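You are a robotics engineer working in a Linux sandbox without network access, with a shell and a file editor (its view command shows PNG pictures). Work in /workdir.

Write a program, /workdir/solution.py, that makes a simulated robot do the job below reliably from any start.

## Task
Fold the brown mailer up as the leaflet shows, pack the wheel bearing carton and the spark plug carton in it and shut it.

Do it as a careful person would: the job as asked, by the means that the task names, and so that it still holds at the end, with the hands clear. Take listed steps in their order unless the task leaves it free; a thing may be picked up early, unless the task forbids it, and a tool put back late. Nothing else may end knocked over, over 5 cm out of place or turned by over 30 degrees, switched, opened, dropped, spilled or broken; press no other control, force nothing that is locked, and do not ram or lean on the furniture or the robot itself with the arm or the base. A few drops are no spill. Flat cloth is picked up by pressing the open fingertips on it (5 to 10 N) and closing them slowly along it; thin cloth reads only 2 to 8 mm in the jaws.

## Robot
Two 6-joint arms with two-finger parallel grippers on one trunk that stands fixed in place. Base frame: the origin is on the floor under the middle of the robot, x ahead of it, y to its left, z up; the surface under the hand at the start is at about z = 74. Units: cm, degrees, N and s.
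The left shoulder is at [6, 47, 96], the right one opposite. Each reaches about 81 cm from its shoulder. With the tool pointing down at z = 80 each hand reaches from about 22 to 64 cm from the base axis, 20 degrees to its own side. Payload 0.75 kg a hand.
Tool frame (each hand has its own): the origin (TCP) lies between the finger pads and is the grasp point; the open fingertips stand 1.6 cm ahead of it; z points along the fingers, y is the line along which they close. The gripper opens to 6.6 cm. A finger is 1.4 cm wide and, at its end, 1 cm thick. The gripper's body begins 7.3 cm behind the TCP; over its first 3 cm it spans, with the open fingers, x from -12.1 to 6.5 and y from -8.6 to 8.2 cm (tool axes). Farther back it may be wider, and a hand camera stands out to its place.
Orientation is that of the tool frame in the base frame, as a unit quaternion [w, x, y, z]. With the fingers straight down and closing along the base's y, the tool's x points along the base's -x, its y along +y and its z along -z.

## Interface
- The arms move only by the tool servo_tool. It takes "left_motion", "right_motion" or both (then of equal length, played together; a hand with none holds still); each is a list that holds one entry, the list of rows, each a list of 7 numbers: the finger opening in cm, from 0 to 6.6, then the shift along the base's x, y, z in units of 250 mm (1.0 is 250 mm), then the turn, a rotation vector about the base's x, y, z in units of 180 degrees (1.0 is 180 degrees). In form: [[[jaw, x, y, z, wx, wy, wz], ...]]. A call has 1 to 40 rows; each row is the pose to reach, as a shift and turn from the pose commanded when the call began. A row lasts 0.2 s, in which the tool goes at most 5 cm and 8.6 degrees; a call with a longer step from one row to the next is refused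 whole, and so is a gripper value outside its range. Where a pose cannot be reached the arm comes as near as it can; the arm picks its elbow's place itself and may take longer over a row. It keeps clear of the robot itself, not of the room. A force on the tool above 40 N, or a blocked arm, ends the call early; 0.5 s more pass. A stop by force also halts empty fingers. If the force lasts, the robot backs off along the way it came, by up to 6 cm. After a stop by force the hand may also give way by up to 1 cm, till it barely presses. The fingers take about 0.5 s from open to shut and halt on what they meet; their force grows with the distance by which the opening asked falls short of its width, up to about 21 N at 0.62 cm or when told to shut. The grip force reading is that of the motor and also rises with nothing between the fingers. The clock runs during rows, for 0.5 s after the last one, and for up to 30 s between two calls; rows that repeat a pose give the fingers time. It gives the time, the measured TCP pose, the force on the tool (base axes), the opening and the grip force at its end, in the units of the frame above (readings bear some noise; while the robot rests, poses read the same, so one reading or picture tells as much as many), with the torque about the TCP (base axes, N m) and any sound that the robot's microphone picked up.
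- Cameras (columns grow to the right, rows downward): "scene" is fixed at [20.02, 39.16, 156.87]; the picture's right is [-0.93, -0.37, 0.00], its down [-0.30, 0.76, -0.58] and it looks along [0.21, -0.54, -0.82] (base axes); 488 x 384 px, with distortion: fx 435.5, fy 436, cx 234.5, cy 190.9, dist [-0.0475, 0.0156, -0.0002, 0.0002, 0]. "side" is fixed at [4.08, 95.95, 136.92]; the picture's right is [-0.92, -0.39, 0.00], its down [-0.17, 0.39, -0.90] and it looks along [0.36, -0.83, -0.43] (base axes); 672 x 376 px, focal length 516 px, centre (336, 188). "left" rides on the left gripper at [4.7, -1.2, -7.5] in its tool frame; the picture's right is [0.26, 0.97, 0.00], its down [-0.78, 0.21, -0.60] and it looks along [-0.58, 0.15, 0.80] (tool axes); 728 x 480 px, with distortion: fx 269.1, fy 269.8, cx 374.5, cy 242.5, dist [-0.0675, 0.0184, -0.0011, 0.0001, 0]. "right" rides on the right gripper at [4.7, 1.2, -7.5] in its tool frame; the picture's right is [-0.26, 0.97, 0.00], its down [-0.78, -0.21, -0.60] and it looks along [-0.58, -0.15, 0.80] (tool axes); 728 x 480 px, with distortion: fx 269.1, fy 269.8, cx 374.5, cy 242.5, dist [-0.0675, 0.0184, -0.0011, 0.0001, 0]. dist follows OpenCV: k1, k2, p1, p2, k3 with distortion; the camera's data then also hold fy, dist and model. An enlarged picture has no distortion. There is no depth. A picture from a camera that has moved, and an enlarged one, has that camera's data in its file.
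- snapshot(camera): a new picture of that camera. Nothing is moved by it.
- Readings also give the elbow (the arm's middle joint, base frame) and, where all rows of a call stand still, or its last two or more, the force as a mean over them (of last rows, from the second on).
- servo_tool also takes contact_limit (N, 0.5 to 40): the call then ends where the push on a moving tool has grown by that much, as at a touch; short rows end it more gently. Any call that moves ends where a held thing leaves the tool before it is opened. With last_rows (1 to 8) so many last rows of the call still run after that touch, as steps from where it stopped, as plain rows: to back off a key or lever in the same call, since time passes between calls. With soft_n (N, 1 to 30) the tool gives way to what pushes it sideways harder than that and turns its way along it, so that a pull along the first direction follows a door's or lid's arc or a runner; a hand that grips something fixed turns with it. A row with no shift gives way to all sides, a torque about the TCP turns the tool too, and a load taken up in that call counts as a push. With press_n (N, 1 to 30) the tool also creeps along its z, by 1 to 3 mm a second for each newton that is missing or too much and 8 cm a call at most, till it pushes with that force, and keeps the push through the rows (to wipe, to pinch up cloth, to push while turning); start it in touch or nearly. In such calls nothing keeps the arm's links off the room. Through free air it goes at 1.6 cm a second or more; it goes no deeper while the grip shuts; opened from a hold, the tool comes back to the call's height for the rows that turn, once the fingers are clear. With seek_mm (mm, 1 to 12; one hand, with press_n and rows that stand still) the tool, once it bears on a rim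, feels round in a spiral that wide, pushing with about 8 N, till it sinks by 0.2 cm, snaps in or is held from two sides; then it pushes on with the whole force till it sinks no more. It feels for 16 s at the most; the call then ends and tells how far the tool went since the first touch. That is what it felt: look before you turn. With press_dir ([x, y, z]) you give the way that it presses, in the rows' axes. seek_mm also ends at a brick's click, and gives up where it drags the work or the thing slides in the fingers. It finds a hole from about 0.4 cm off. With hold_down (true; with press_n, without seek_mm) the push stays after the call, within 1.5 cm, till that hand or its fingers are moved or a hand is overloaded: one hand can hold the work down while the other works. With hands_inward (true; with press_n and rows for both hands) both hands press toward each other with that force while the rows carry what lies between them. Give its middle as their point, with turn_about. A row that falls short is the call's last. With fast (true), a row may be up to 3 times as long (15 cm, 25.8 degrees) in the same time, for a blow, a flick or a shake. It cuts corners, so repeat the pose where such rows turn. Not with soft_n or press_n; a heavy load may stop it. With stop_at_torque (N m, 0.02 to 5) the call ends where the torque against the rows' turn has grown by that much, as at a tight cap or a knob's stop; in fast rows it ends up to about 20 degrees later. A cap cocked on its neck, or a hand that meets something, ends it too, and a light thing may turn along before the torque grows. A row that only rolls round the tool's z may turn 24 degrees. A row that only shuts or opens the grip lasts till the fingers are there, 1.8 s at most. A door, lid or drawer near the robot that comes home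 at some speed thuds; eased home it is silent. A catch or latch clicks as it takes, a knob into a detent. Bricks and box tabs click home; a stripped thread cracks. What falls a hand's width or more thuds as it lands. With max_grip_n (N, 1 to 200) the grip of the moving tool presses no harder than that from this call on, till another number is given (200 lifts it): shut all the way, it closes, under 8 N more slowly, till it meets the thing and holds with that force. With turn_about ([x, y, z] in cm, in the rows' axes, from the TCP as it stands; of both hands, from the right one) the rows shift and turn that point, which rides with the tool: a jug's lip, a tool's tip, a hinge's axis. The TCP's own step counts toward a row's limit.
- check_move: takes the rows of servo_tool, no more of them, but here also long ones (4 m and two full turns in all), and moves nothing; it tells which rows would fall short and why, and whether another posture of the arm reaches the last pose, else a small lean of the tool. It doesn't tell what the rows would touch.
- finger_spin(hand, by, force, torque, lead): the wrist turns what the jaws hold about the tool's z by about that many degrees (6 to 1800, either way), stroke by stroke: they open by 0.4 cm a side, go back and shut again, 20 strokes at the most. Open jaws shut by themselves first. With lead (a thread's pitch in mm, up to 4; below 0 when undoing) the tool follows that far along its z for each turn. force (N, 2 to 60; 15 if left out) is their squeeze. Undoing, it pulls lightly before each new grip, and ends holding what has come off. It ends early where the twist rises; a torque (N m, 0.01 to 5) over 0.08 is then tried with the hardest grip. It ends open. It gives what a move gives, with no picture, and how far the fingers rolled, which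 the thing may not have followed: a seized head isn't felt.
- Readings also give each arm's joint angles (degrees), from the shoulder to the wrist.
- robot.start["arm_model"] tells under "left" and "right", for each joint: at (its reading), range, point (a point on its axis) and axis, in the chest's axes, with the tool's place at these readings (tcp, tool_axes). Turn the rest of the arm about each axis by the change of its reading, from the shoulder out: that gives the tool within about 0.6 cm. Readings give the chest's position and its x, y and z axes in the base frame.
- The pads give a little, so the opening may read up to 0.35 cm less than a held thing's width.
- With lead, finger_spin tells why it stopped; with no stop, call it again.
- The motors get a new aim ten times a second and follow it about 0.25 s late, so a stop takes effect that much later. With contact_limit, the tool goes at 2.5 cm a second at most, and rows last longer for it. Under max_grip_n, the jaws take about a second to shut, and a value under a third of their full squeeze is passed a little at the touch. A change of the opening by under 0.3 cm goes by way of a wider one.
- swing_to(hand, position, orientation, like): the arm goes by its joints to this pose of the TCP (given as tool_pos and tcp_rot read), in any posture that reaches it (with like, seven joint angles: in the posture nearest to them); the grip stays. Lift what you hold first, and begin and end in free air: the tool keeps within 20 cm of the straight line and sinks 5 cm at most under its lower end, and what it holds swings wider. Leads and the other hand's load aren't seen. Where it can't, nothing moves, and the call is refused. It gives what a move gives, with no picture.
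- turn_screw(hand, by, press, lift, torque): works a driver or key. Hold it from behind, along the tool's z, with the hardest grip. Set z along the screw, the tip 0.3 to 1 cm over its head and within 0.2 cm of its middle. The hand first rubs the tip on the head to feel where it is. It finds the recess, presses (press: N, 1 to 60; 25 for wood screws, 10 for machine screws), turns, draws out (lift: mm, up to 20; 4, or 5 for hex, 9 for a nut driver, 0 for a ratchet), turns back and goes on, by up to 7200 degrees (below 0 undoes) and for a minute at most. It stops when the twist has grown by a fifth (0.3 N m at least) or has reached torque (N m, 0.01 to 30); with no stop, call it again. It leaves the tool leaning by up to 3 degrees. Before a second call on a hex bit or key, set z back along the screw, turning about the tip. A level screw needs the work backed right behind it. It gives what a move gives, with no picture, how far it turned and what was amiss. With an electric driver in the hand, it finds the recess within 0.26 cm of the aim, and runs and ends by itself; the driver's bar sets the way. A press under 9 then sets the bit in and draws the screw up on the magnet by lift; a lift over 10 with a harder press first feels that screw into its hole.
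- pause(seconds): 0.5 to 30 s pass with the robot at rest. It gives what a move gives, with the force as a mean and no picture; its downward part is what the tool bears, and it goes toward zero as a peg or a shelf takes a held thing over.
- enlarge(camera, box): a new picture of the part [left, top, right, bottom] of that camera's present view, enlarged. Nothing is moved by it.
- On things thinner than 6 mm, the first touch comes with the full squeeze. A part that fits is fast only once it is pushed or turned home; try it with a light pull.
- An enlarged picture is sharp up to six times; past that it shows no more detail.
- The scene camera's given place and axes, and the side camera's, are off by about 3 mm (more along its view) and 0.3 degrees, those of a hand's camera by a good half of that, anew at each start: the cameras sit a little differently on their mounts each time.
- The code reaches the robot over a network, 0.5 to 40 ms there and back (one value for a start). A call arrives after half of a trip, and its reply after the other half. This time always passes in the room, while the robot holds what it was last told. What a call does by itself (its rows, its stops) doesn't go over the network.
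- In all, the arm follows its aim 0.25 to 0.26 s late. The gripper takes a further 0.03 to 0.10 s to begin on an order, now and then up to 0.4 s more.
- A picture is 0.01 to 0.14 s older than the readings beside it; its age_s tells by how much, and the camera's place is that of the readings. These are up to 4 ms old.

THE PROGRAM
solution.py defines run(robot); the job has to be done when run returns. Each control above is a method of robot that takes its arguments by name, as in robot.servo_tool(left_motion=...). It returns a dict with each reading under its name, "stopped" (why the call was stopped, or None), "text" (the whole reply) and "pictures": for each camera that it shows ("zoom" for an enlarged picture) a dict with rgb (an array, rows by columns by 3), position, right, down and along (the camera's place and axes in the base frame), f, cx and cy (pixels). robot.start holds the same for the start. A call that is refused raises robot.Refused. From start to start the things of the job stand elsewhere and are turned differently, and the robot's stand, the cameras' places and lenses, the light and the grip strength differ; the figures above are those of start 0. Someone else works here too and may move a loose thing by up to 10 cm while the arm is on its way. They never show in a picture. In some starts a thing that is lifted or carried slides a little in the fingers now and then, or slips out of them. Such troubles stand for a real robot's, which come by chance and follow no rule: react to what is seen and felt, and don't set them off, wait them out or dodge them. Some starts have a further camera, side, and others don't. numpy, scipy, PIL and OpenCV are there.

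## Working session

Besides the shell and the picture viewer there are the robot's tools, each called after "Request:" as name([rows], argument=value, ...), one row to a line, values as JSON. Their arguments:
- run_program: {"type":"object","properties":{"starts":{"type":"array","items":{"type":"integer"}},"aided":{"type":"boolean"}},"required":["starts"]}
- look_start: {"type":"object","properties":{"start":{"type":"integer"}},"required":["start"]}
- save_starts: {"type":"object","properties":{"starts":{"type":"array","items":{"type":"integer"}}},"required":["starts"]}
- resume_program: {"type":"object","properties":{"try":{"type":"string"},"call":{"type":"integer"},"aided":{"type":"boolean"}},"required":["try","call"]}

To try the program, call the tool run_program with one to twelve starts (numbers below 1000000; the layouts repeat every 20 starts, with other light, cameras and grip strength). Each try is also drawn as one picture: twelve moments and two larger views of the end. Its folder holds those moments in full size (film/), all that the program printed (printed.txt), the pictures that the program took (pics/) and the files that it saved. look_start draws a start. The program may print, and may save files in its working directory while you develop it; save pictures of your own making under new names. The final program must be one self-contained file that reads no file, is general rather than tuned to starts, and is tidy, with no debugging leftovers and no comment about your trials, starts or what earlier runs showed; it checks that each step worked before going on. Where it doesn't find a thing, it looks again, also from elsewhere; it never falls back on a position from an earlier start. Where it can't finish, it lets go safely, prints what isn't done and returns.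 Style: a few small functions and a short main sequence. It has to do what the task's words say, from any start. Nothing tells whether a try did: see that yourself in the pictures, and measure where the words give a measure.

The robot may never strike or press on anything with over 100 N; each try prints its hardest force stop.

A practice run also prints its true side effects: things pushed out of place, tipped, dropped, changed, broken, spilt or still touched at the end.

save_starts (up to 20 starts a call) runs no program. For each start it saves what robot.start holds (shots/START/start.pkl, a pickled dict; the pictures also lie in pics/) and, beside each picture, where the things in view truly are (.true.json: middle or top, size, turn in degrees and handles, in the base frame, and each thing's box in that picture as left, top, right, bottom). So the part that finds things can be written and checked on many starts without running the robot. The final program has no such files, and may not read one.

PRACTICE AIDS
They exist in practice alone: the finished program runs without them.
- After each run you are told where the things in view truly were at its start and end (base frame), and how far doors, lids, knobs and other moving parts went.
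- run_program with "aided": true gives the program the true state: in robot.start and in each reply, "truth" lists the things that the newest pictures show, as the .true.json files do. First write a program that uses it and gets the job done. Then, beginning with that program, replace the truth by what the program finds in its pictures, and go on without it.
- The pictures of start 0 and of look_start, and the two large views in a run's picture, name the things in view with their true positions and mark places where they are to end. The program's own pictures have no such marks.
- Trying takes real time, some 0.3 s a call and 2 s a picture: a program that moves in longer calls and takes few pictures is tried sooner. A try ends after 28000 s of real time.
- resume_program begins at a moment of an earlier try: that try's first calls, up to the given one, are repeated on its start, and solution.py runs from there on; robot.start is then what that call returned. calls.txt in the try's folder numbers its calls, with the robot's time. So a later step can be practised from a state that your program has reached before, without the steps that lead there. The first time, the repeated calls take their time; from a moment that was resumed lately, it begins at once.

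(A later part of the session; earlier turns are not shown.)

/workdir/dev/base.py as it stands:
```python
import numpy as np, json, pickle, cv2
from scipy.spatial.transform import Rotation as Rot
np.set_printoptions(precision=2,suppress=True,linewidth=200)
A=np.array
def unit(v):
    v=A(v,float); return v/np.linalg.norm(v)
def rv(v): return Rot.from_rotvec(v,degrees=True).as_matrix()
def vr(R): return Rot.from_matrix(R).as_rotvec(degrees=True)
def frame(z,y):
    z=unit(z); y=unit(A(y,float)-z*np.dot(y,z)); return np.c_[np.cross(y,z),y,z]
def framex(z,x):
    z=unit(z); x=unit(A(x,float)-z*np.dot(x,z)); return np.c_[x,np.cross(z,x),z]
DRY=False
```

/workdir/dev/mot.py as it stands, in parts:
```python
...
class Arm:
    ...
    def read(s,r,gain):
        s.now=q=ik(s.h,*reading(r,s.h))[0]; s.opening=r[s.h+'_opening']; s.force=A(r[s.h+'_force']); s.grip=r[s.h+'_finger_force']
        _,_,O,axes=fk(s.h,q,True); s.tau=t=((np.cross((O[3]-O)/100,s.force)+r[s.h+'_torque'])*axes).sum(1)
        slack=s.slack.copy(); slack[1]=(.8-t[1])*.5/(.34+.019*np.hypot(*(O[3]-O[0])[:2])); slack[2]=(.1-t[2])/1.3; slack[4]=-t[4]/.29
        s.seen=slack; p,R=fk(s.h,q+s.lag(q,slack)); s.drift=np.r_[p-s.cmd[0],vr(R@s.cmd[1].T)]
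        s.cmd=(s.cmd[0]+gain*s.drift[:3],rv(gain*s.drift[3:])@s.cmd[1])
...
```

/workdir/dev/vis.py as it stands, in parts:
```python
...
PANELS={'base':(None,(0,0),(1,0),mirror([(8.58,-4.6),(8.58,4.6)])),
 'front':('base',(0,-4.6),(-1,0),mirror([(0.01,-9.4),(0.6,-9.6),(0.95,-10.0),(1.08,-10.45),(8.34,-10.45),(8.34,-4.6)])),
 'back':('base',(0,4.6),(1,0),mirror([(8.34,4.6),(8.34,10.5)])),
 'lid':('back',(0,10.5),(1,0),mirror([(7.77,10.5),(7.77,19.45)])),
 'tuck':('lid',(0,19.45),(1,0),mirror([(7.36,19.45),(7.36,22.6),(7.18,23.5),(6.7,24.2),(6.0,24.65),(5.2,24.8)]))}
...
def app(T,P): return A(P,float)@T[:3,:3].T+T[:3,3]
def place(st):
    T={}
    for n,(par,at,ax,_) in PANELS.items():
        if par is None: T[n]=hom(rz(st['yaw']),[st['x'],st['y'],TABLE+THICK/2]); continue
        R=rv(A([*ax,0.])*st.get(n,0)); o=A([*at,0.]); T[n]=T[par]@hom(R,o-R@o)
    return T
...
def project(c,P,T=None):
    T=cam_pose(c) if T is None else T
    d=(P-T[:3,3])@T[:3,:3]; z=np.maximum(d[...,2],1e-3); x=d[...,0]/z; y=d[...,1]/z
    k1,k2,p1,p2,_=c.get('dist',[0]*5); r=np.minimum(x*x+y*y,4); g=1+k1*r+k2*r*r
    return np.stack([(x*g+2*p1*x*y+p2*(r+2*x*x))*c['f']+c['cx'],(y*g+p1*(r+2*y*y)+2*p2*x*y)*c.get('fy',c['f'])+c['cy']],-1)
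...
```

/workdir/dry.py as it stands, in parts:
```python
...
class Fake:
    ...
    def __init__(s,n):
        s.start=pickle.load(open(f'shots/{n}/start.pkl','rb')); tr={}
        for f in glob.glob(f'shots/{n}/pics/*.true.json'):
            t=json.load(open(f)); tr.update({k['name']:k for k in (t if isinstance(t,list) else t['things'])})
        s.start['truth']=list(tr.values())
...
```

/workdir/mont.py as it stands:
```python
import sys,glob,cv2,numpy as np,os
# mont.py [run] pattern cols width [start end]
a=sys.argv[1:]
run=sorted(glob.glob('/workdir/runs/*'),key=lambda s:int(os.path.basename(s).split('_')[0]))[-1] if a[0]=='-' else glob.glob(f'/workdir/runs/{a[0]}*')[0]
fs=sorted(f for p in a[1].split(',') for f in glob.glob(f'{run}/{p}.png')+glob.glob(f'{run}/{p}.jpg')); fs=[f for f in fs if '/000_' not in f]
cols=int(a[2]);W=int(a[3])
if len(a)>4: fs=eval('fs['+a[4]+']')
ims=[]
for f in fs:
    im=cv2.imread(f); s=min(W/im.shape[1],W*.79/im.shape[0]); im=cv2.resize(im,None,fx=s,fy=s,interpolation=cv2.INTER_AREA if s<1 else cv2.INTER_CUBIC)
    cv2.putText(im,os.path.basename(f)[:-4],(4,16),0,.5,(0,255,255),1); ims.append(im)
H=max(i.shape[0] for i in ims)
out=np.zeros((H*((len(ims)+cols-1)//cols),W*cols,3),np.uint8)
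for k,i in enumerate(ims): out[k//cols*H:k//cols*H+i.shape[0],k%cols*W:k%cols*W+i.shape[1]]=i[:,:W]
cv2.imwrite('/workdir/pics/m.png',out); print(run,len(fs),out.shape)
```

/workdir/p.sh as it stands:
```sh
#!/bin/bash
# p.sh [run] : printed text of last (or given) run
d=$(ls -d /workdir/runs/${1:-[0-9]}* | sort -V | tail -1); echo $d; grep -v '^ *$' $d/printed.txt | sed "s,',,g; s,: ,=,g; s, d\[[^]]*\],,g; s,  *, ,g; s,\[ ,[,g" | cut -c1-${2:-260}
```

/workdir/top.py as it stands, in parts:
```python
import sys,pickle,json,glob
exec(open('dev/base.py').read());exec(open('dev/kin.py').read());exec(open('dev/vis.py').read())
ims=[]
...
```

```bash
cd /workdir; ./p.sh; python3 mont.py - 'pics/*' 4 400
```

```text
/workdir/runs/034_start18
===== front []
held t96 {front=15.4, topR=0.8, wingR=36.4, topL=1.0, x=37.3, y=-1.4, yaw=-88.6}
68 t108 |l [38.4 -0.7 74.6] e[0.62 -0.35 1.09] F[-4. 4. 9.] j0.0 |r [32.1 -5.7 78.8] e[-0.33 0.06 -0.08] F[-4. -3. -7.] j3.1
 t108 {front=61.2, topR=0.7, wingR=36.4, topL=0.8, x=37.7, y=-1.5, yaw=-87.5}
pinched g33.0 t110 |l [38.5 -0.7 74.6] e[0.63 -0.36 1.08] F[-5. 5. 9.] j0.0 |r [32. -5.6 77.5] e[0.22 0.16 0.15] F[6. 5. 7.] j0.2
 t110 {front=69.3, topR=0.7, wingR=36.4, topL=0.8, x=37.7, y=-1.5, yaw=-87.3}
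135 t116 |l [36.9 16.6 84.3] e[0.03 -0.04 0.34] F[8. -6. -7.] j0.0 |r [35.4 -5.6 76.9] e[0.25 0.01 0.43] F[-15. -10. 9.] j0.1
 t116 {front=134.3, outerR=3.7, fearR=-4.6, bearR=3.4, wingR=36.4, topL=0.8, x=37.6, y=-2.1, yaw=-92.1}
front t147 {front=80.5, fearR=-1.4, bearR=1.3, wingR=36.1, topL=0.8, bearL=1.3, x=37.6, y=-1.7, yaw=-88.8}
MARK 3 call 77
===== back []
 t157 {front=77.4, fearR=-1.4, bearR=1.3, wingR=36.1, topL=0.8, bearL=1.3, x=37.8, y=-2.1, yaw=-88.8}
100 t168 |l [37.4 -0.7 74.4] e[0.31 -0.45 0.68] F[-4. 7. 10.] j0.0 |r [40.8 -12.6 84.4] e[0.45 -0.37 -0.16] F[12. 0. -11.] j0.3
 t168 {front=77.2, back=94.9, lid=4.9, fearR=-1.4, bearR=1.3, wingR=14.4, topL=0.8, bearL=1.3, wingL=1.3, x=38.0, y=-2.2, yaw=-87.7}
top t174 |l [32.2 21.9 85.9] e[-0.07 0.12 -0.09] F[7. -9. -4.] j0.0 |r [35.4 -12.2 82.2] e[0.05 0.17 0.31] F[3. 1. 4.] j0.1
 t174 {front=77.1, back=128.1, lid=7.7, fearR=-1.4, bearR=0.9, wingR=-8.5, topL=0.8, bearL=1.3, wingL=1.3, x=37.4, y=-1.5, yaw=-88.4}
back t203 |l [32.2 21.9 86.2] e[-0.06 0.16 0.16] F[2. -3. -2.] j0.0 |r [43.4 -12.2 84.8] e[-0.11 -0.06 -0. ] F[-13. -4. 4.] j0.1
 t203 {front=77.1, back=85.8, lid=2.3, outerR=2.4, topR=1.1, innerR=0.9, fearR=-1.3, wingR=2.2, topL=0.7, bearL=1.3, wingL=1.2, x=35.7, y=-2.5, yaw=-75.2}
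free t204 {front=77.1, back=85.8, lid=1.3, outerR=0.6, topR=1.1, innerR=0.9, fearR=-1.3, wingR=3.5, wingL=1.2, x=35.7, y=-2.5, yaw=-75.0}
MARK 4 call 96
===== ears [1]
clamp g33.4 t216 |l [30. 0.6 77.9] e[-0.07 -0.07 0.1 ] F[-7. 9. 4.] j0.1 |r [44.8 -17.7 87.4] e[-0.06 -0.12 0.43] F[7. 2. -5.] j4.0
clamped t216 {front=90.6, back=73.3, outerR=0.6, topR=1.1, innerR=0.9, fearR=-1.3, wingR=3.5, wingL=1.2, x=35.4, y=-2.7, yaw=-75.3}
bearR t228 |l [30.5 0.8 77.9] e[0.42 0.12 0.1 ] F[-2. 7. 7.] j0.1 |r [39.1 -8.5 76.8] e[0.06 0.32 0.54] F[-8. -15. 11.] j0.0
 t228 {front=91.2, back=84.9, lid=-1.1, topR=0.7, innerR=0.8, fearR=1.7, bearR=121.4, wingR=3.6, wingL=1.2, x=36.0, y=-2.3, yaw=-73.0}
bearR t246 {front=90.4, back=75.6, lid=-1.1, topR=0.7, innerR=0.7, fearR=-1.3, bearR=74.4, wingR=3.6, wingL=1.2, x=35.9, y=-2.6, yaw=-74.4}
fearR t254 |l [30.4 0.6 77.9] e[0.34 -0.06 0.09] F[-0. 4. 6.] j0.1 |r [36.5 -10.1 76.3] e[0.2 -0.17 -0.03] F[-7. -10. 7.] j0.0
 t254 {front=90.4, back=75.5, lid=-1.1, topR=0.7, innerR=0.7, fearR=125.3, bearR=74.4, wingR=3.6, wingL=-1.3, x=35.9, y=-2.6, yaw=-74.3}
fearR t272 {front=90.2, back=75.5, lid=-1.1, topR=0.7, innerR=0.7, fearR=74.8, bearR=74.3, wingR=3.7, wingL=-1.3, x=35.9, y=-2.6, yaw=-74.5}
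MARK 5 call 113
===== side [1]
 t272 {front=90.2, back=75.5, lid=-1.1, topR=0.7, innerR=0.7, fearR=74.8, bearR=74.3, wingR=3.7, wingL=-1.3, x=35.9, y=-2.6, yaw=-74.5}
in g6.3 t283 |r [39.8 -20.6 76.2] e[1.72 -0.68 2.22] F[-10. -22. 22.] j5.2
hooked t287 {front=90.5, back=75.4, lid=-1.1, innerR=0.8, fearR=74.8, bearR=74.3, wingR=3.7, wingL=-1.3, x=35.9, y=-2.6, yaw=-74.1}
let go t288 {front=90.4, back=75.4, lid=-1.1, innerR=0.8, fearR=74.8, bearR=74.3, wingR=3.7, wingL=-1.3, x=35.9, y=-2.6, yaw=-74.2}
 t288 {front=90.4, back=75.4, lid=-1.1, innerR=0.8, fearR=74.8, bearR=74.3, wingR=3.7, wingL=-1.3, x=35.9, y=-2.6, yaw=-74.2}
in g7.0 t296 |r [39.8 -20.4 76. ] e[1.66 -0.81 2.06] F[-12. -26. 22.] j5.2
hooked t300 {front=90.4, back=75.4, lid=-1.1, fearR=74.7, bearR=74.3, wingR=3.7, wingL=-1.3, x=35.9, y=-2.6, yaw=-74.2}
let go t301 {front=90.4, back=75.3, lid=-1.1, fearR=74.7, bearR=74.3, wingR=3.7, wingL=-1.2, x=35.9, y=-2.6, yaw=-74.4}
 t301 {front=90.3, back=75.3, lid=-1.1, fearR=74.7, bearR=74.3, wingR=3.7, wingL=-1.2, x=35.9, y=-2.6, yaw=-74.4}
in g0.0 t309 |r [38.7 -19.5 75. ] e[0.54 0.48 1.02] F[-11. -9. 3.] j5.0
hooked t313 {front=90.5, back=75.3, lid=-1.1, fearR=74.7, bearR=74.3, wingR=3.7, wingL=-1.2, x=35.9, y=-2.6, yaw=-73.9}
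let go t314 {front=90.5, back=75.3, lid=-1.0, fearR=74.7, bearR=74.3, wingR=3.7, wingL=-1.2, x=35.9, y=-2.6, yaw=-74.0}
 t314 {front=90.5, back=75.3, lid=-1.0, fearR=74.7, bearR=74.3, wingR=3.7, wingL=-1.2, x=35.9, y=-2.6, yaw=-74.0}
in g2.0 t322 |r [39.5 -18.9 76.5] e[1.3 0.56 2.5 ] F[-14. -14. 20.] j5.0
hooked t326 {front=90.7, back=74.6, lid=-1.0, fearR=74.7, bearR=74.3, wingR=3.7, wingL=-1.2, x=36.0, y=-2.6, yaw=-73.7}
let go t327 {front=90.6, back=74.6, lid=-0.9, fearR=74.7, bearR=74.3, wingR=3.7, wingL=-1.2, x=36.0, y=-2.6, yaw=-73.8}
 t327 {front=90.6, back=74.6, lid=-0.9, fearR=74.7, bearR=74.3, wingR=3.7, wingL=-1.2, x=36.0, y=-2.6, yaw=-73.8}
in g1.6 t335 |r [39.7 -19.1 76.5] e[1.37 0.62 2.47] F[-9. -11. 20.] j5.1
hooked t339 {front=90.6, back=74.4, lid=-0.9, fearR=74.7, bearR=74.3, wingR=3.7, wingL=-1.2, x=36.0, y=-2.6, yaw=-73.7}
let go t340 {front=90.5, back=74.4, lid=-0.9, fearR=74.7, bearR=74.3, wingR=3.7, wingL=-1.2, x=36.0, y=-2.6, yaw=-74.0}
FAILED innerR
/workdir/runs/034_start18 15 (1264, 1600, 3)
```

View /workdir/pics/m.png

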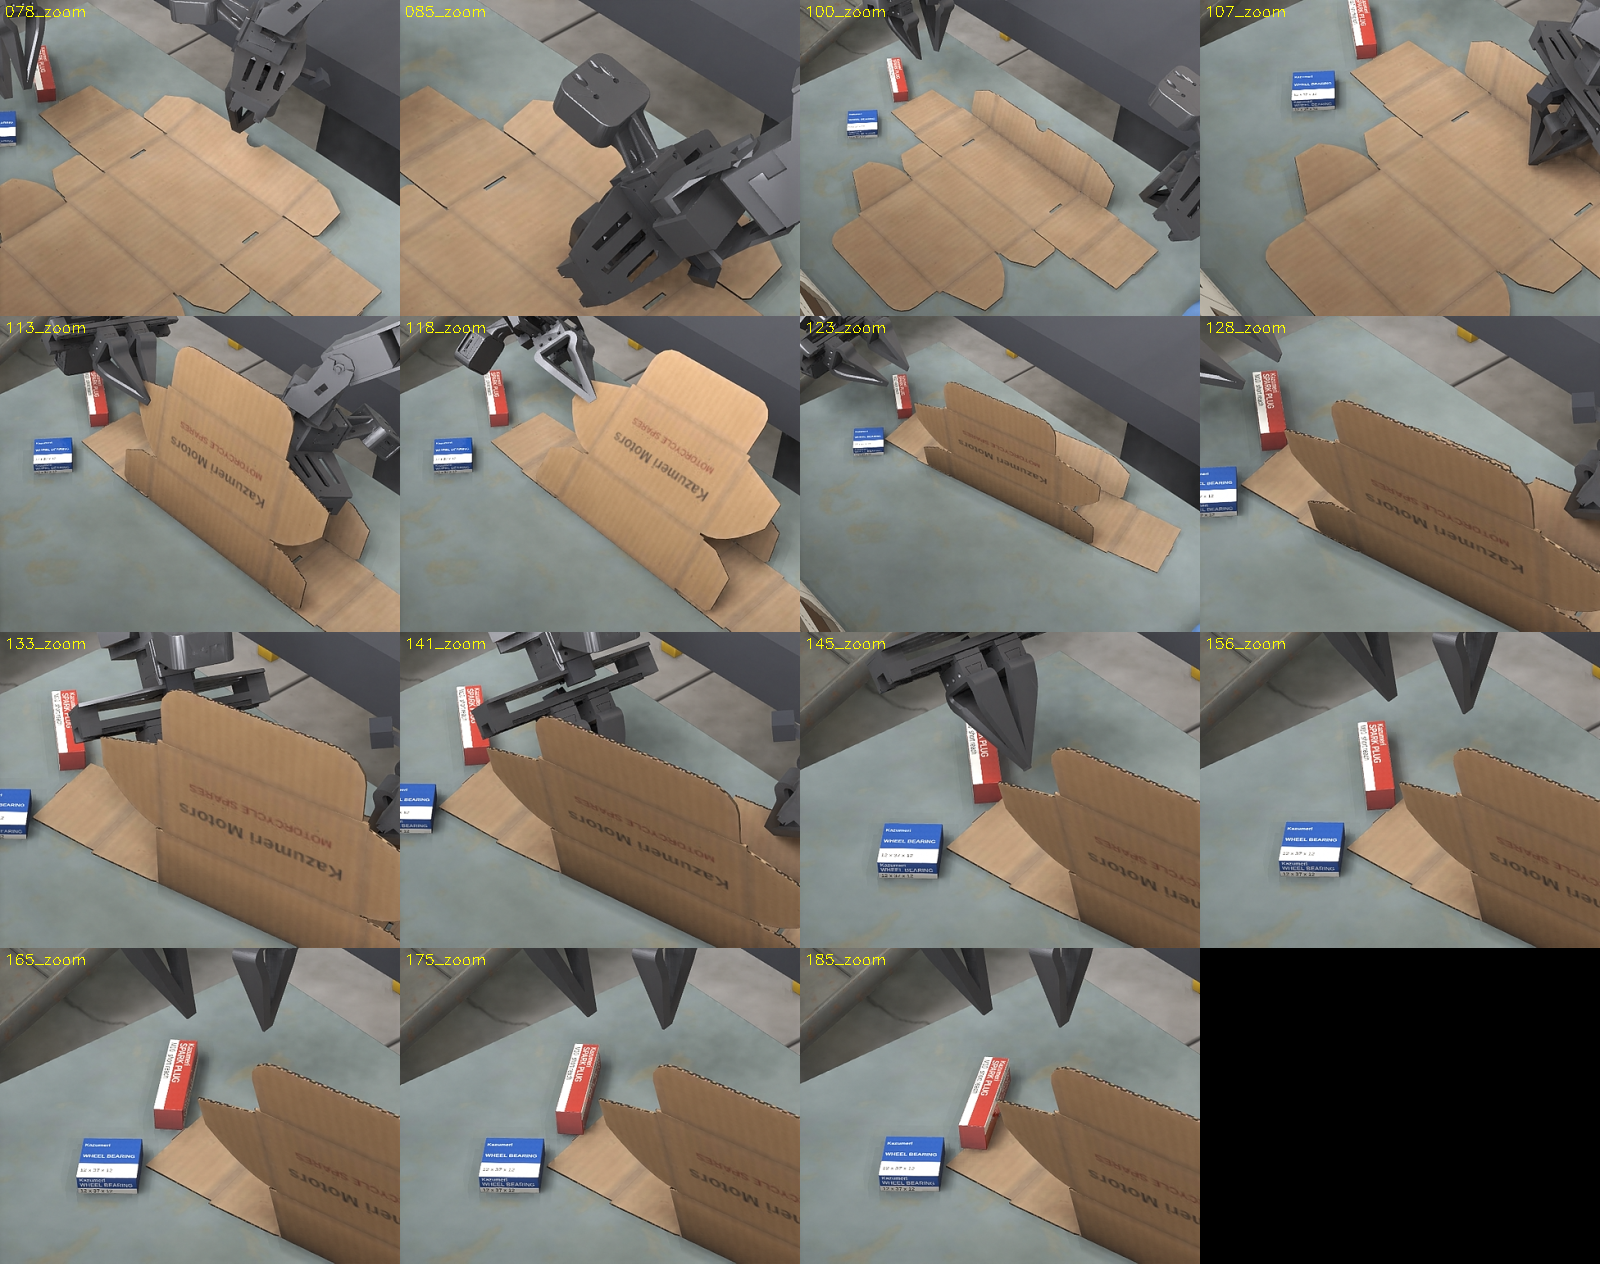

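```bash
cd /workdir && cat > top2.py <<'EOF'
import sys,pickle
exec(open('dev/base.py').read()); exec(open('dev/kin.py').read()); exec(open('dev/vis.py').read())
S=3.6; xs=np.arange(80,8,-1/S); ys=np.arange(42,-46,-1/S); P=np.stack([*np.meshgrid(xs,ys,indexing='ij'),np.full((len(xs),len(ys)),74.)],-1)
px=lambda x,y:(int((42-y)*S),int((80-x)*S)); ims=[]
for n in range(20):
    st=pickle.load(open(f'shots/{n}/start.pkl','rb')); c=st['pictures']['scene']; m=project(c,P).astype('f')
    im=cv2.remap(c['rgb'][...,::-1],m[...,0],m[...,1],1)
    if 'side' in st['pictures']:
        c2=st['pictures']['side']; m=project(c2,P).astype('f'); im2=cv2.remap(c2['rgb'][...,::-1],m[...,0],m[...,1],1); im=np.where(im.sum(-1,keepdims=True)==0,im2,im)
    im=np.ascontiguousarray(im)
    for k,M in place(dict(x=36.5,y=0,yaw=-90)).items():
        Q=app(M,np.c_[A(PANELS[k][3]),np.zeros(len(PANELS[k][3]))]); cv2.polylines(im,[A([px(*q[:2]) for q in Q])],True,(255,255,0),1)
    for x,y in((44,-27),(26,-24)): cv2.circle(im,px(x,y),8,(0,255,255),1)
    cv2.putText(im,f'{n} {c["position"].round().astype(int)}',(2,14),0,.45,(0,255,255),1); ims.append(im)
cv2.imwrite('pics/m.png',np.vstack([np.hstack(ims[i:i+5]) for i in range(0,20,5)]))
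EOF
python3 top2.py
```

```text
(no output)
```

View /workdir/pics/m.png

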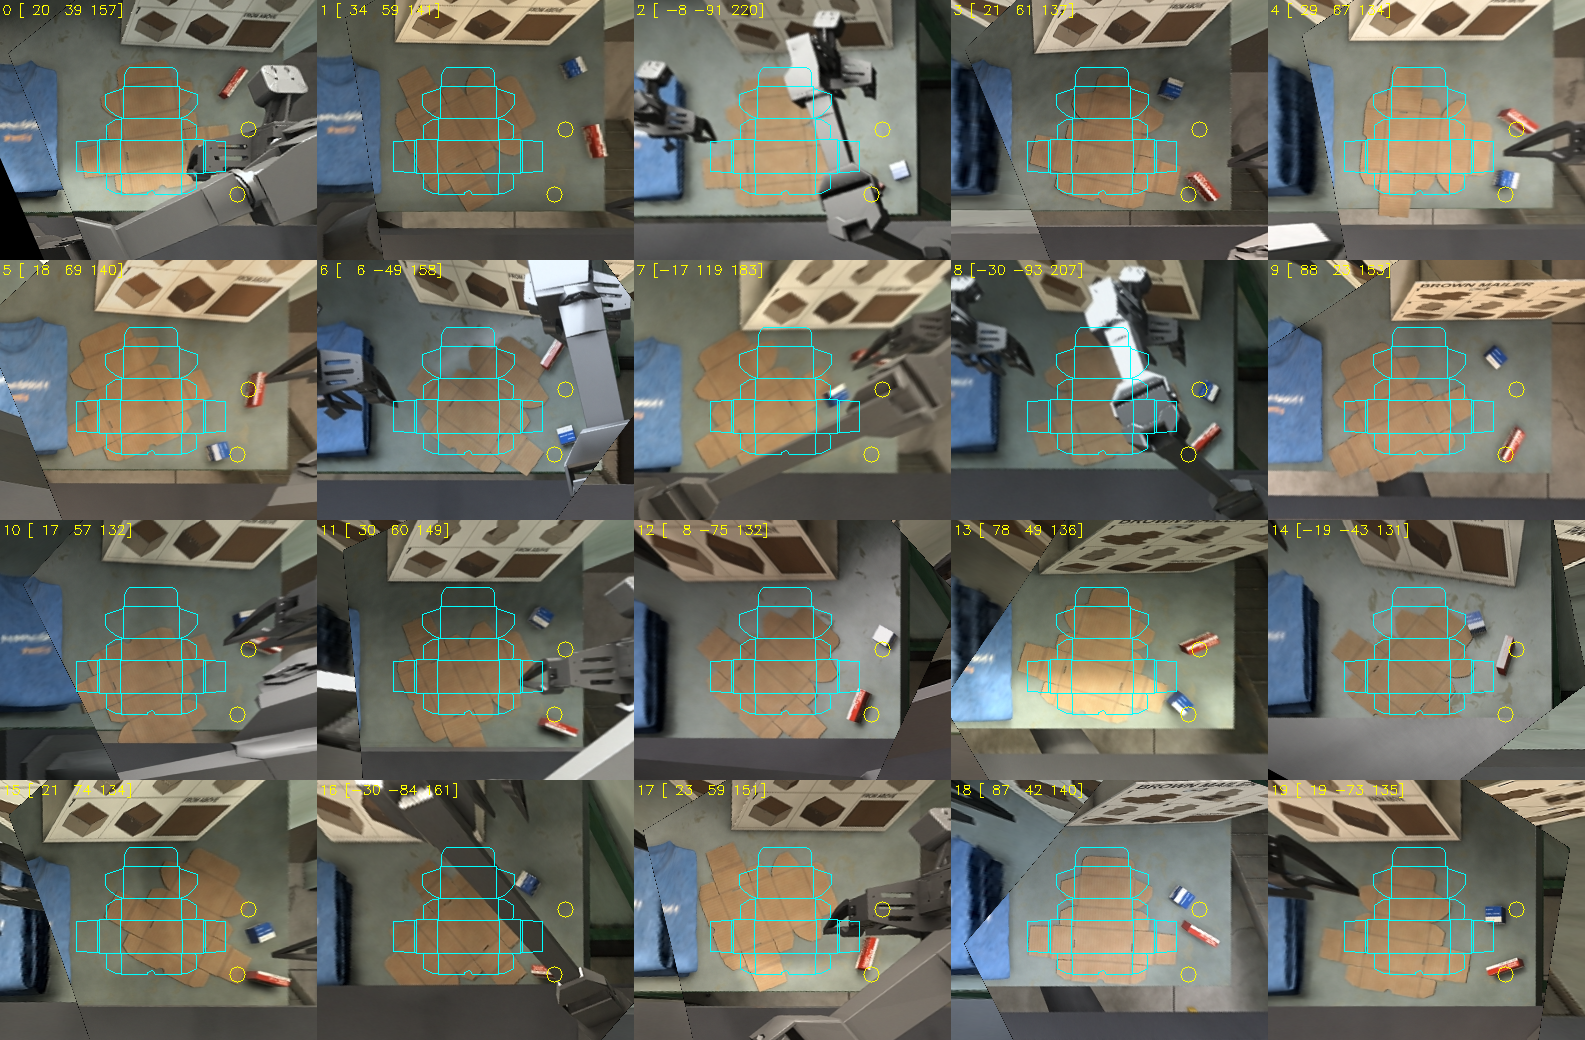

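```bash
cd /workdir && ls && wc -l dev/*.py && cat mk.sh p.sh && cat dev/base.py dev/kin.py
```

```text
__pycache__
calfit.pkl
dev
dry.py
geo.py
mk.sh
mont.py
p.sh
pics
plot.py
rect.py
runs
shots
solution.py
start0
t.py
top.py
top2.py
   13 dev/base.py
   35 dev/col.py
   15 dev/e1.py
   31 dev/e10.py
   29 dev/e11.py
   13 dev/e12.py
   22 dev/e13.py
   23 dev/e14.py
   22 dev/e15.py
   15 dev/e2.py
   11 dev/e3.py
   19 dev/e4.py
   17 dev/e5.py
   44 dev/e6.py
   17 dev/e7.py
   31 dev/e8.py
    9 dev/e9.py
   27 dev/kin.py
   92 dev/mot.py
   66 dev/old_base.py
  113 dev/steps.py
   12 dev/t1.py
  126 dev/vis.py
   15 dev/x.py
   54 dev/y.py
  871 total
#!/bin/bash
# [X=extra] mk.sh [run mark]
cd /workdir; (for f in base kin vis col mot x y steps $X; do cat dev/$f.py; done
if [ -n "$1" ]; then echo "RESUME='$(base64 -w0 $(ls -d runs/$1*)/mark$2.pkl)'"; python3 -c "
import pickle,sys;print('call',pickle.load(open('$(ls -d runs/$1*)/mark$2.pkl','rb'))['n'],file=sys.stderr)"; fi) > solution.py; python3 -m py_compile solution.py
#!/bin/bash
# p.sh [run] : printed text of last (or given) run
d=$(ls -d /workdir/runs/${1:-[0-9]}* | sort -V | tail -1); echo $d; grep -v '^ *$' $d/printed.txt | sed "s,',,g; s,: ,=,g; s, d\[[^]]*\],,g; s,  *, ,g; s,\[ ,[,g" | cut -c1-${2:-260}
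import numpy as np, json, pickle, cv2
from scipy.spatial.transform import Rotation as Rot
np.set_printoptions(precision=2,suppress=True,linewidth=200)
A=np.array
def unit(v):
    v=A(v,float); return v/np.linalg.norm(v)
def rv(v): return Rot.from_rotvec(v,degrees=True).as_matrix()
def vr(R): return Rot.from_matrix(R).as_rotvec(degrees=True)
def frame(z,y):
    z=unit(z); y=unit(A(y,float)-z*np.dot(y,z)); return np.c_[np.cross(y,z),y,z]
def framex(z,x):
    z=unit(z); x=unit(A(x,float)-z*np.dot(x,z)); return np.c_[x,np.cross(z,x),z]
DRY=False
SIDE={'left':1,'right':-1}
UP=A([0,0,1.])
def rx(a): return rv([a,0,0])
def ry(a): return rv([0,a,0])
def rz(a): return rv([0,0,a])
FLANGE=A([[0,0,1.],[0,1,0],[-1,0,0]])
def fk(h,q,full=False):
    s=SIDE[h]; S=A([6,47.*s,96])
    R1=rz(-s*q[0]); R2=R1@ry(q[1]); E=S+R2@[6,0,30]
    R3=R2@ry(q[2]-90); W=E+R3@[30,0,0]
    R4=R3@rx(-s*q[3]); R5=R4@ry(q[4]); R=R5@rx(-s*q[5])@FLANGE
    p=W+20*R[:,2]
    if full: return p,R,A([S,S,E,W,W,W]),A([-s*UP,R1[:,1],R1[:,1],-s*R3[:,0],R4[:,1],-s*R[:,2]])
    return p,R
def ik(h,p,R):
    s=SIDE[h]; d=p-20*R[:,2]-[6,47.*s,96]; r=np.hypot(d[0],d[1]); D=np.linalg.norm(d); L=np.hypot(6,30)
    az=np.degrees(np.arctan2(d[1],d[0]))
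    a=np.degrees(np.arccos(np.clip((L*L+D*D-900)/(2*L*D),-1,1))); g=np.degrees(np.arccos(np.clip((D*D-L*L-900)/(60*L),-1,1)))
    q1=90-np.degrees(np.arctan2(d[2],r))-a-11.31; q2=g+11.31
    M=(rz(az)@ry(q1+q2-90)).T@R@FLANGE.T
    return A([-s*az,q1,q2,-s*np.degrees(np.arctan2(M[1,0],-M[2,0])),np.degrees(np.arccos(np.clip(M[0,0],-1,1))),-s*np.degrees(np.arctan2(M[0,1],M[0,2]))]),D
def joints(r,h): return np.delete(A(r[h+'_joint angles']),2)
def aim(h,p,lean,roll=0):
    """tool frame at p: lean=(x,y) degrees the fingers point toward; roll from natural"""
    z=rv([lean[1],-lean[0],0])@-UP
    out=A(p,float)-[6,47.*SIDE[h],0]; out[2]=0
    return rv([lean[1],-lean[0],0])@framex(-UP,-out)@rz(roll)
```

```bash
cd /workdir && cat dev/mot.py dev/x.py dev/y.py
```

```text
TIP=1.6
def reading(r,h):
    w,x,y,z=r[h+'_tcp_rot']; return A(r[h+'_tool_pos']),Rot.from_quat([x,y,z,w]).as_matrix()
class Arm:
    def __init__(s,h,r):
        s.h=h; s.off=np.zeros(6); s.cam=np.zeros(6); s.cmd=reading(r,h); s.slack=np.zeros(6); s.free=True
        s.jaw=float(np.clip(r[h+'_opening'],0,6.6)); s.read(r,1); s.goal=s.pose(); s.q=s.now.copy()
    def lag(s,q,slack):
        r=np.hypot(*(fk(s.h,q,True)[2][3]-[6,47*SIDE[s.h],0])[:2])
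        return A([.2,.34+.019*r,.42,.18,.3,.22])*slack-A([0,.06+.0305*r,.27,0,0,0])
    def read(s,r,gain):
        s.now=q=ik(s.h,*reading(r,s.h))[0]; s.opening=r[s.h+'_opening']; s.force=A(r[s.h+'_force']); s.grip=r[s.h+'_finger_force']
        _,_,O,axes=fk(s.h,q,True); s.tau=t=((np.cross((O[3]-O)/100,s.force)+r[s.h+'_torque'])*axes).sum(1)
        slack=s.slack.copy(); slack[1]=(.8-t[1])*.5/(.34+.019*np.hypot(*(O[3]-O[0])[:2])); slack[2]=(.1-t[2])/1.3; slack[4]=-t[4]/.29
        s.seen=slack; p,R=fk(s.h,q+s.lag(q,slack)); s.drift=np.r_[p-s.cmd[0],vr(R@s.cmd[1].T)]
        s.cmd=(s.cmd[0]+gain*s.drift[:3],rv(gain*s.drift[3:])@s.cmd[1])
    def pose(s):
        p,R=fk(s.h,s.now+s.off); return p+TIP*R[:,2],R
    def camera(s):
        p,R=fk(s.h,s.now+s.off); return hom(R,p)@mount(s.h)@hom(rv(s.cam[3:]),s.cam[:3])
    def order(s,p,R,tense=False):
        q,D=ik(s.h,p-TIP*R[:,2],R); q=q-s.off
        if D>60.2 or q[4]>124 or q[4]<8 or abs(q[5])>172 or abs(q[3])>170 or q[1]>68: print('REACH',s.h,q,D)
        slack=np.clip(s.slack+(q-s.q)/.05,-1,1)
        if tense: return fk(s.h,s.q+s.lag(s.q,slack*.85+s.slack*.15))
        s.slack=slack; s.q=q
        return fk(s.h,q+s.lag(q,slack))
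    def error(s):
        p,R=s.pose(); return np.r_[s.goal[0]-p,vr(s.goal[1]@R.T)]
class Bot:
    def __init__(s,robot):
        s.robot=robot; s.r=robot.start; s.arm={h:Arm(h,s.r) for h in SIDE}; s.cams=dict(robot.start['pictures']); s.truth={}; s.note(s.r)
    def note(s,r): s.truth.update({t['name']:t for t in r.get('truth',[])})
    def go(s,step=2.0,hold=0,turn=6.5,free=True,**kw):
        paths={}
        for h,a in s.arm.items():
            w=kw.pop(h,None)
            if w is None: continue
            L=paths[h]=[(*a.goal,a.jaw)]
            for q in [w] if isinstance(w,tuple) else w:
                L.append(tuple(c if v is None else A(v,float) for v,c in zip((*q,None,None),L[-1])))
        n=max(map(len,paths.values())); rows={h:[] for h in paths}
        for L in paths.values(): L+=[L[-1]]*(n-len(L))
        for i in range(n-1):
            k=int(np.ceil(max(max(np.linalg.norm(L[i+1][0]-L[i][0])/step,np.linalg.norm(vr(L[i+1][1]@L[i][1].T))/turn,1e-3) for L in paths.values())))
            for h,L in paths.items():
                a,b=L[i],L[i+1]; d=vr(b[1]@a[1].T)
                rows[h]+=[(a[0]+t*(b[0]-a[0]),rv(d*t)@a[1],float(b[2])) for t in np.arange(1,k+1)/k]
        if 'check' in globals(): check(s,rows)
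        if DRY:
            for h,L in rows.items(): a=s.arm[h]; a.goal=L[-1][:2]; a.jaw=a.opening=L[-1][2]; a.now=ik(h,a.goal[0]-TIP*a.goal[1][:,2],a.goal[1])[0]-a.off; s.r['t']+=(len(L)*.2+.5)/len(rows)
            return True
        cmds={h:[(*s.arm[h].cmd,0)]+([(*s.arm[h].order(*L[0][:2],True),L[0][2])] if step<1 else [])+[(*s.arm[h].order(p,R),j) for p,R,j in L+[L[-1]]*hold] for h,L in rows.items()}
        fine={h:[] for h in cmds}
        for i in range(len(cmds[h:=next(iter(cmds))])-1):
            k=int(np.ceil(max(max(np.linalg.norm(L[i+1][0]-L[i][0])/4.9,np.linalg.norm(vr(L[i+1][1]@L[i][1].T))/8.4,1e-3) for L in cmds.values())))
            for h,L in cmds.items():
                a,b=L[i],L[i+1]; d=vr(b[1]@a[1].T)
                fine[h]+=[(a[0]+t*(b[0]-a[0]),rv(d*t)@a[1],b[2]) for t in np.arange(1,k+1)/k]
        for i in range(0,len(fine[h]),40):
            args={h+'_motion':[[[j,*((p-s.arm[h].cmd[0])/25).tolist(),*(vr(R@s.arm[h].cmd[1].T)/180).tolist()] for p,R,j in L[i:i+40]]] for h,L in fine.items()}
            s.r=s.robot.servo_tool(**args,**kw); s.note(s.r)
            short=[l for l in s.r['text'].split('\n') if 'short' in l]; bad=bool(s.r['stopped'] or short)
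            for h,a in s.arm.items():
                if h in fine:
                    p,R,a.jaw=fine[h][i:i+40][-1]; a.cmd=(p,R); a.goal=rows[h][-1][:2]; a.free=free
                    if bad: a.slack*=0
                    a.read(s.r,1 if bad else .5*free)
                    if free or bad: a.q=a.now.copy()
                    if bad: a.goal=a.pose()
                else: a.read(s.r,0)
            if bad: print('STOP',s.r['stopped'],short); return False
        return True
    def settle(s,*hs,tol=.1,n=3):
        for _ in range(n):
            todo={h:(None,) for h in hs if np.linalg.norm(s.arm[h].error()[:3])>tol}
            if todo: s.go(**todo)
    def show(s,tag,hs=('left','right')):
        o=tag+' t%.0f'%s.r['t']
        for h in hs:
            a=s.arm[h]; o+=f" |{h[0]} {a.pose()[0].round(1)} e{-a.error()[:3].round(2)} d{a.drift[:3].round(1)} F{a.force.round()} j{a.opening:.1f}"
        print(o)
    def zoom(s,cam,P,rad):
        c=s.cams[cam]; x,y=project(c,A(P,float)); r=rad/((P-c['position'])@c['along'])*c['f']; H,W=c['rgb'].shape[:2]
        x=np.clip(x,r*W/H,W-r*W/H); y=np.clip(y,r,H-r)
        r=s.robot.enlarge(camera=cam,box=[int(v) for v in [max(0,x-r*W/H),max(0,y-r),min(W,x+r*W/H),min(H,y+r)]]); s.note(r); return r['pictures']['zoom']
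    def snap(s,cam):
        r=s.robot.snapshot(camera=cam); s.note(r); return r['pictures'][cam]
    def angles(s,*ns):
        st=true_state(s.truth); print('   ',{k:round(float(v),1) for k,v in st.items() if k in('x','y','yaw') or abs(v)>.5}); return st
def park(b,*hs): 
    b.go(**{h:(p:=A([28,34.*SIDE[h],100]),aim(h,p,(0,0))) for h in hs},step=4.5)
OFFS={18:([0.12,-0.19,0.1,0.53,-0.66,-2.82],[1.28,0.14,0.33,-2.15,-1.92,-0.6]),4:([-0.05,0.17,-0.19,0.22,-0.03,-2.69],[-0.22,-0.18,0.61,1.04,-0.92,1.98])}
def setup(robot,s):
    b=Bot(robot)
    for a,o in zip(b.arm.values(),OFFS[s]): a.off=A(o); a.goal=a.pose()
    return b
def near(h,p,R,alts=(0,180)):
    return min((R@rz(a) for a in alts),key=lambda R:abs(ik(h,p,R)[0][5]+ik(h,p,R)[0][3]*.5))
def cs(a): return np.cos(np.radians(a)),np.sin(np.radians(a))
def touch(b,h,p,depth=.2,R=None,jaw=None):
    p=A(p,float); b.go(**{h:(p+3*UP,R,jaw)},step=3.5)
    for z in (1.6,.7): b.go(**{h:(p+z*UP,)},step=.7)
    b.go(**{h:(p-depth*UP,)},step=.4,free=False)
def which(robot):
    m=[t for t in robot.start['truth'] if t['name']=='brown mailer'][0]; return 18 if abs(m['yaw']+94)<2 else 4
def pad(): print(' \n'*1200)
class Fail(Exception): pass
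class Box:
    def __init__(s,b): s.b=b; s.st=true_state(b.truth) if 'brown mailer' in b.truth else {}
    def look(s,tag='',z=True,rad=20,cam='scene',at=(0,3,4)):
        if z: s.b.zoom(cam,s.at(*at),rad)
        if not DRY: print(tag,'t%.0f'%s.b.r['t'],end=''); s.st=s.b.angles()
        else: print(tag)
        return s.st
    def peek(s,tag='',**kw):
        st=s.st; s.b.show(tag); r=s.look('',**kw); s.st=st; return r
    def expect(s,**kw):
        if DRY: s.st.update(kw); s.b.ghost=s.st
    def at(s,u,v,z=0): return app(place(s.st)['base'],[u,v,z-THICK/2])
    def dir(s,*d): return rz(s.st['yaw'])@unit(d)
    def on(s,panel,**kw): return place({**s.st,**kw})[panel]
def low(R,jaw=0): return .6*abs(R[2,0])+(.9+jaw/2)*abs(R[2,1])
def outward(h,p,lean):
    d=unit([p[0]-6,p[1]-47*SIDE[h]]); return aim(h,p,d*lean)
def lift(b,*hs,to=5):
    w={h:(A([*p[:2],TABLE+to]),) for h in hs if (p:=b.arm[h].goal[0])[2]<TABLE+to}
    if w: b.go(**w,step=3)
def hold(b,m,h,u,v,R=None,depth=.7,lean=15,over=5):
    p=m.at(u,v,.16); R=outward(h,p,lean) if R is None else R
    move(b,h,p+4*UP,R,0,over); touch(b,h,p+low(R)*UP,depth,R,0)
def move(b,h,p,R,jaw,over=0):
    lift(b,h,to=over); up=A([*p[:2],max(p[2],TABLE+over)])
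    b.go(**{h:[(*w,jaw) for w in swing(b,h,up,R)]+[(p,R,jaw)]},step=3.5,turn=8)
def swing(b,h,p,R):
    p0,R0=b.arm[h].goal; q0,q1=(ik(h,x-TIP*r[:,2],r)[0] for x,r in((p0,R0),(p,R))); n=int(np.abs(q1-q0).max()/25)+1
    return [(p0+(p-p0)*t,fk(h,q0+(q1-q0)*t)[1]) for t in np.arange(1,n+1)/n]
def wait(b,s): b.r=b.robot.pause(seconds=s); b.note(b.r)
class Count:
    def __init__(s,r,n): s.r=r; s.n=n; s.start=r.start
    def __getattr__(s,k):
        def f(**kw): s.n+=1; return getattr(s.r,k)(**kw)
        return f
def run(robot):
    b=Bot(robot); m=Box(b); first=0
    if RESUME:
        import base64; d=pickle.loads(base64.b64decode(RESUME))
        for h,a in b.arm.items(): a.__dict__.update(d['arm'][h])
        b.truth=d['truth']; m.st=d['st']; b.cams=d['cams']; first=d['next']; b.robot=Count(robot,d['n']); m.expect()
    else:
        for a,o in zip(b.arm.values(),OFFS[which(robot)]): a.off=A(o); a.goal=a.pose()
        b.robot=Count(robot,0)
    try:
        for i,(f,*args) in list(enumerate(STEPS))[first:]:
            print('=====',f.__name__,args); f(b,m,*args)
            if not DRY:
                cams={k:{**c,'rgb':np.zeros(c['rgb'].shape[:2]+(0,),np.uint8)} for k,c in b.cams.items()}
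                pickle.dump(dict(arm={h:a.__dict__ for h,a in b.arm.items()},truth=b.truth,st=m.st,cams=cams,next=i+1,n=b.robot.n),open(f'mark{i}.pkl','wb')); print('MARK',i,'call',b.robot.n)
    except Fail as e: print('FAILED',e)
    pad()
RESUME=None
```

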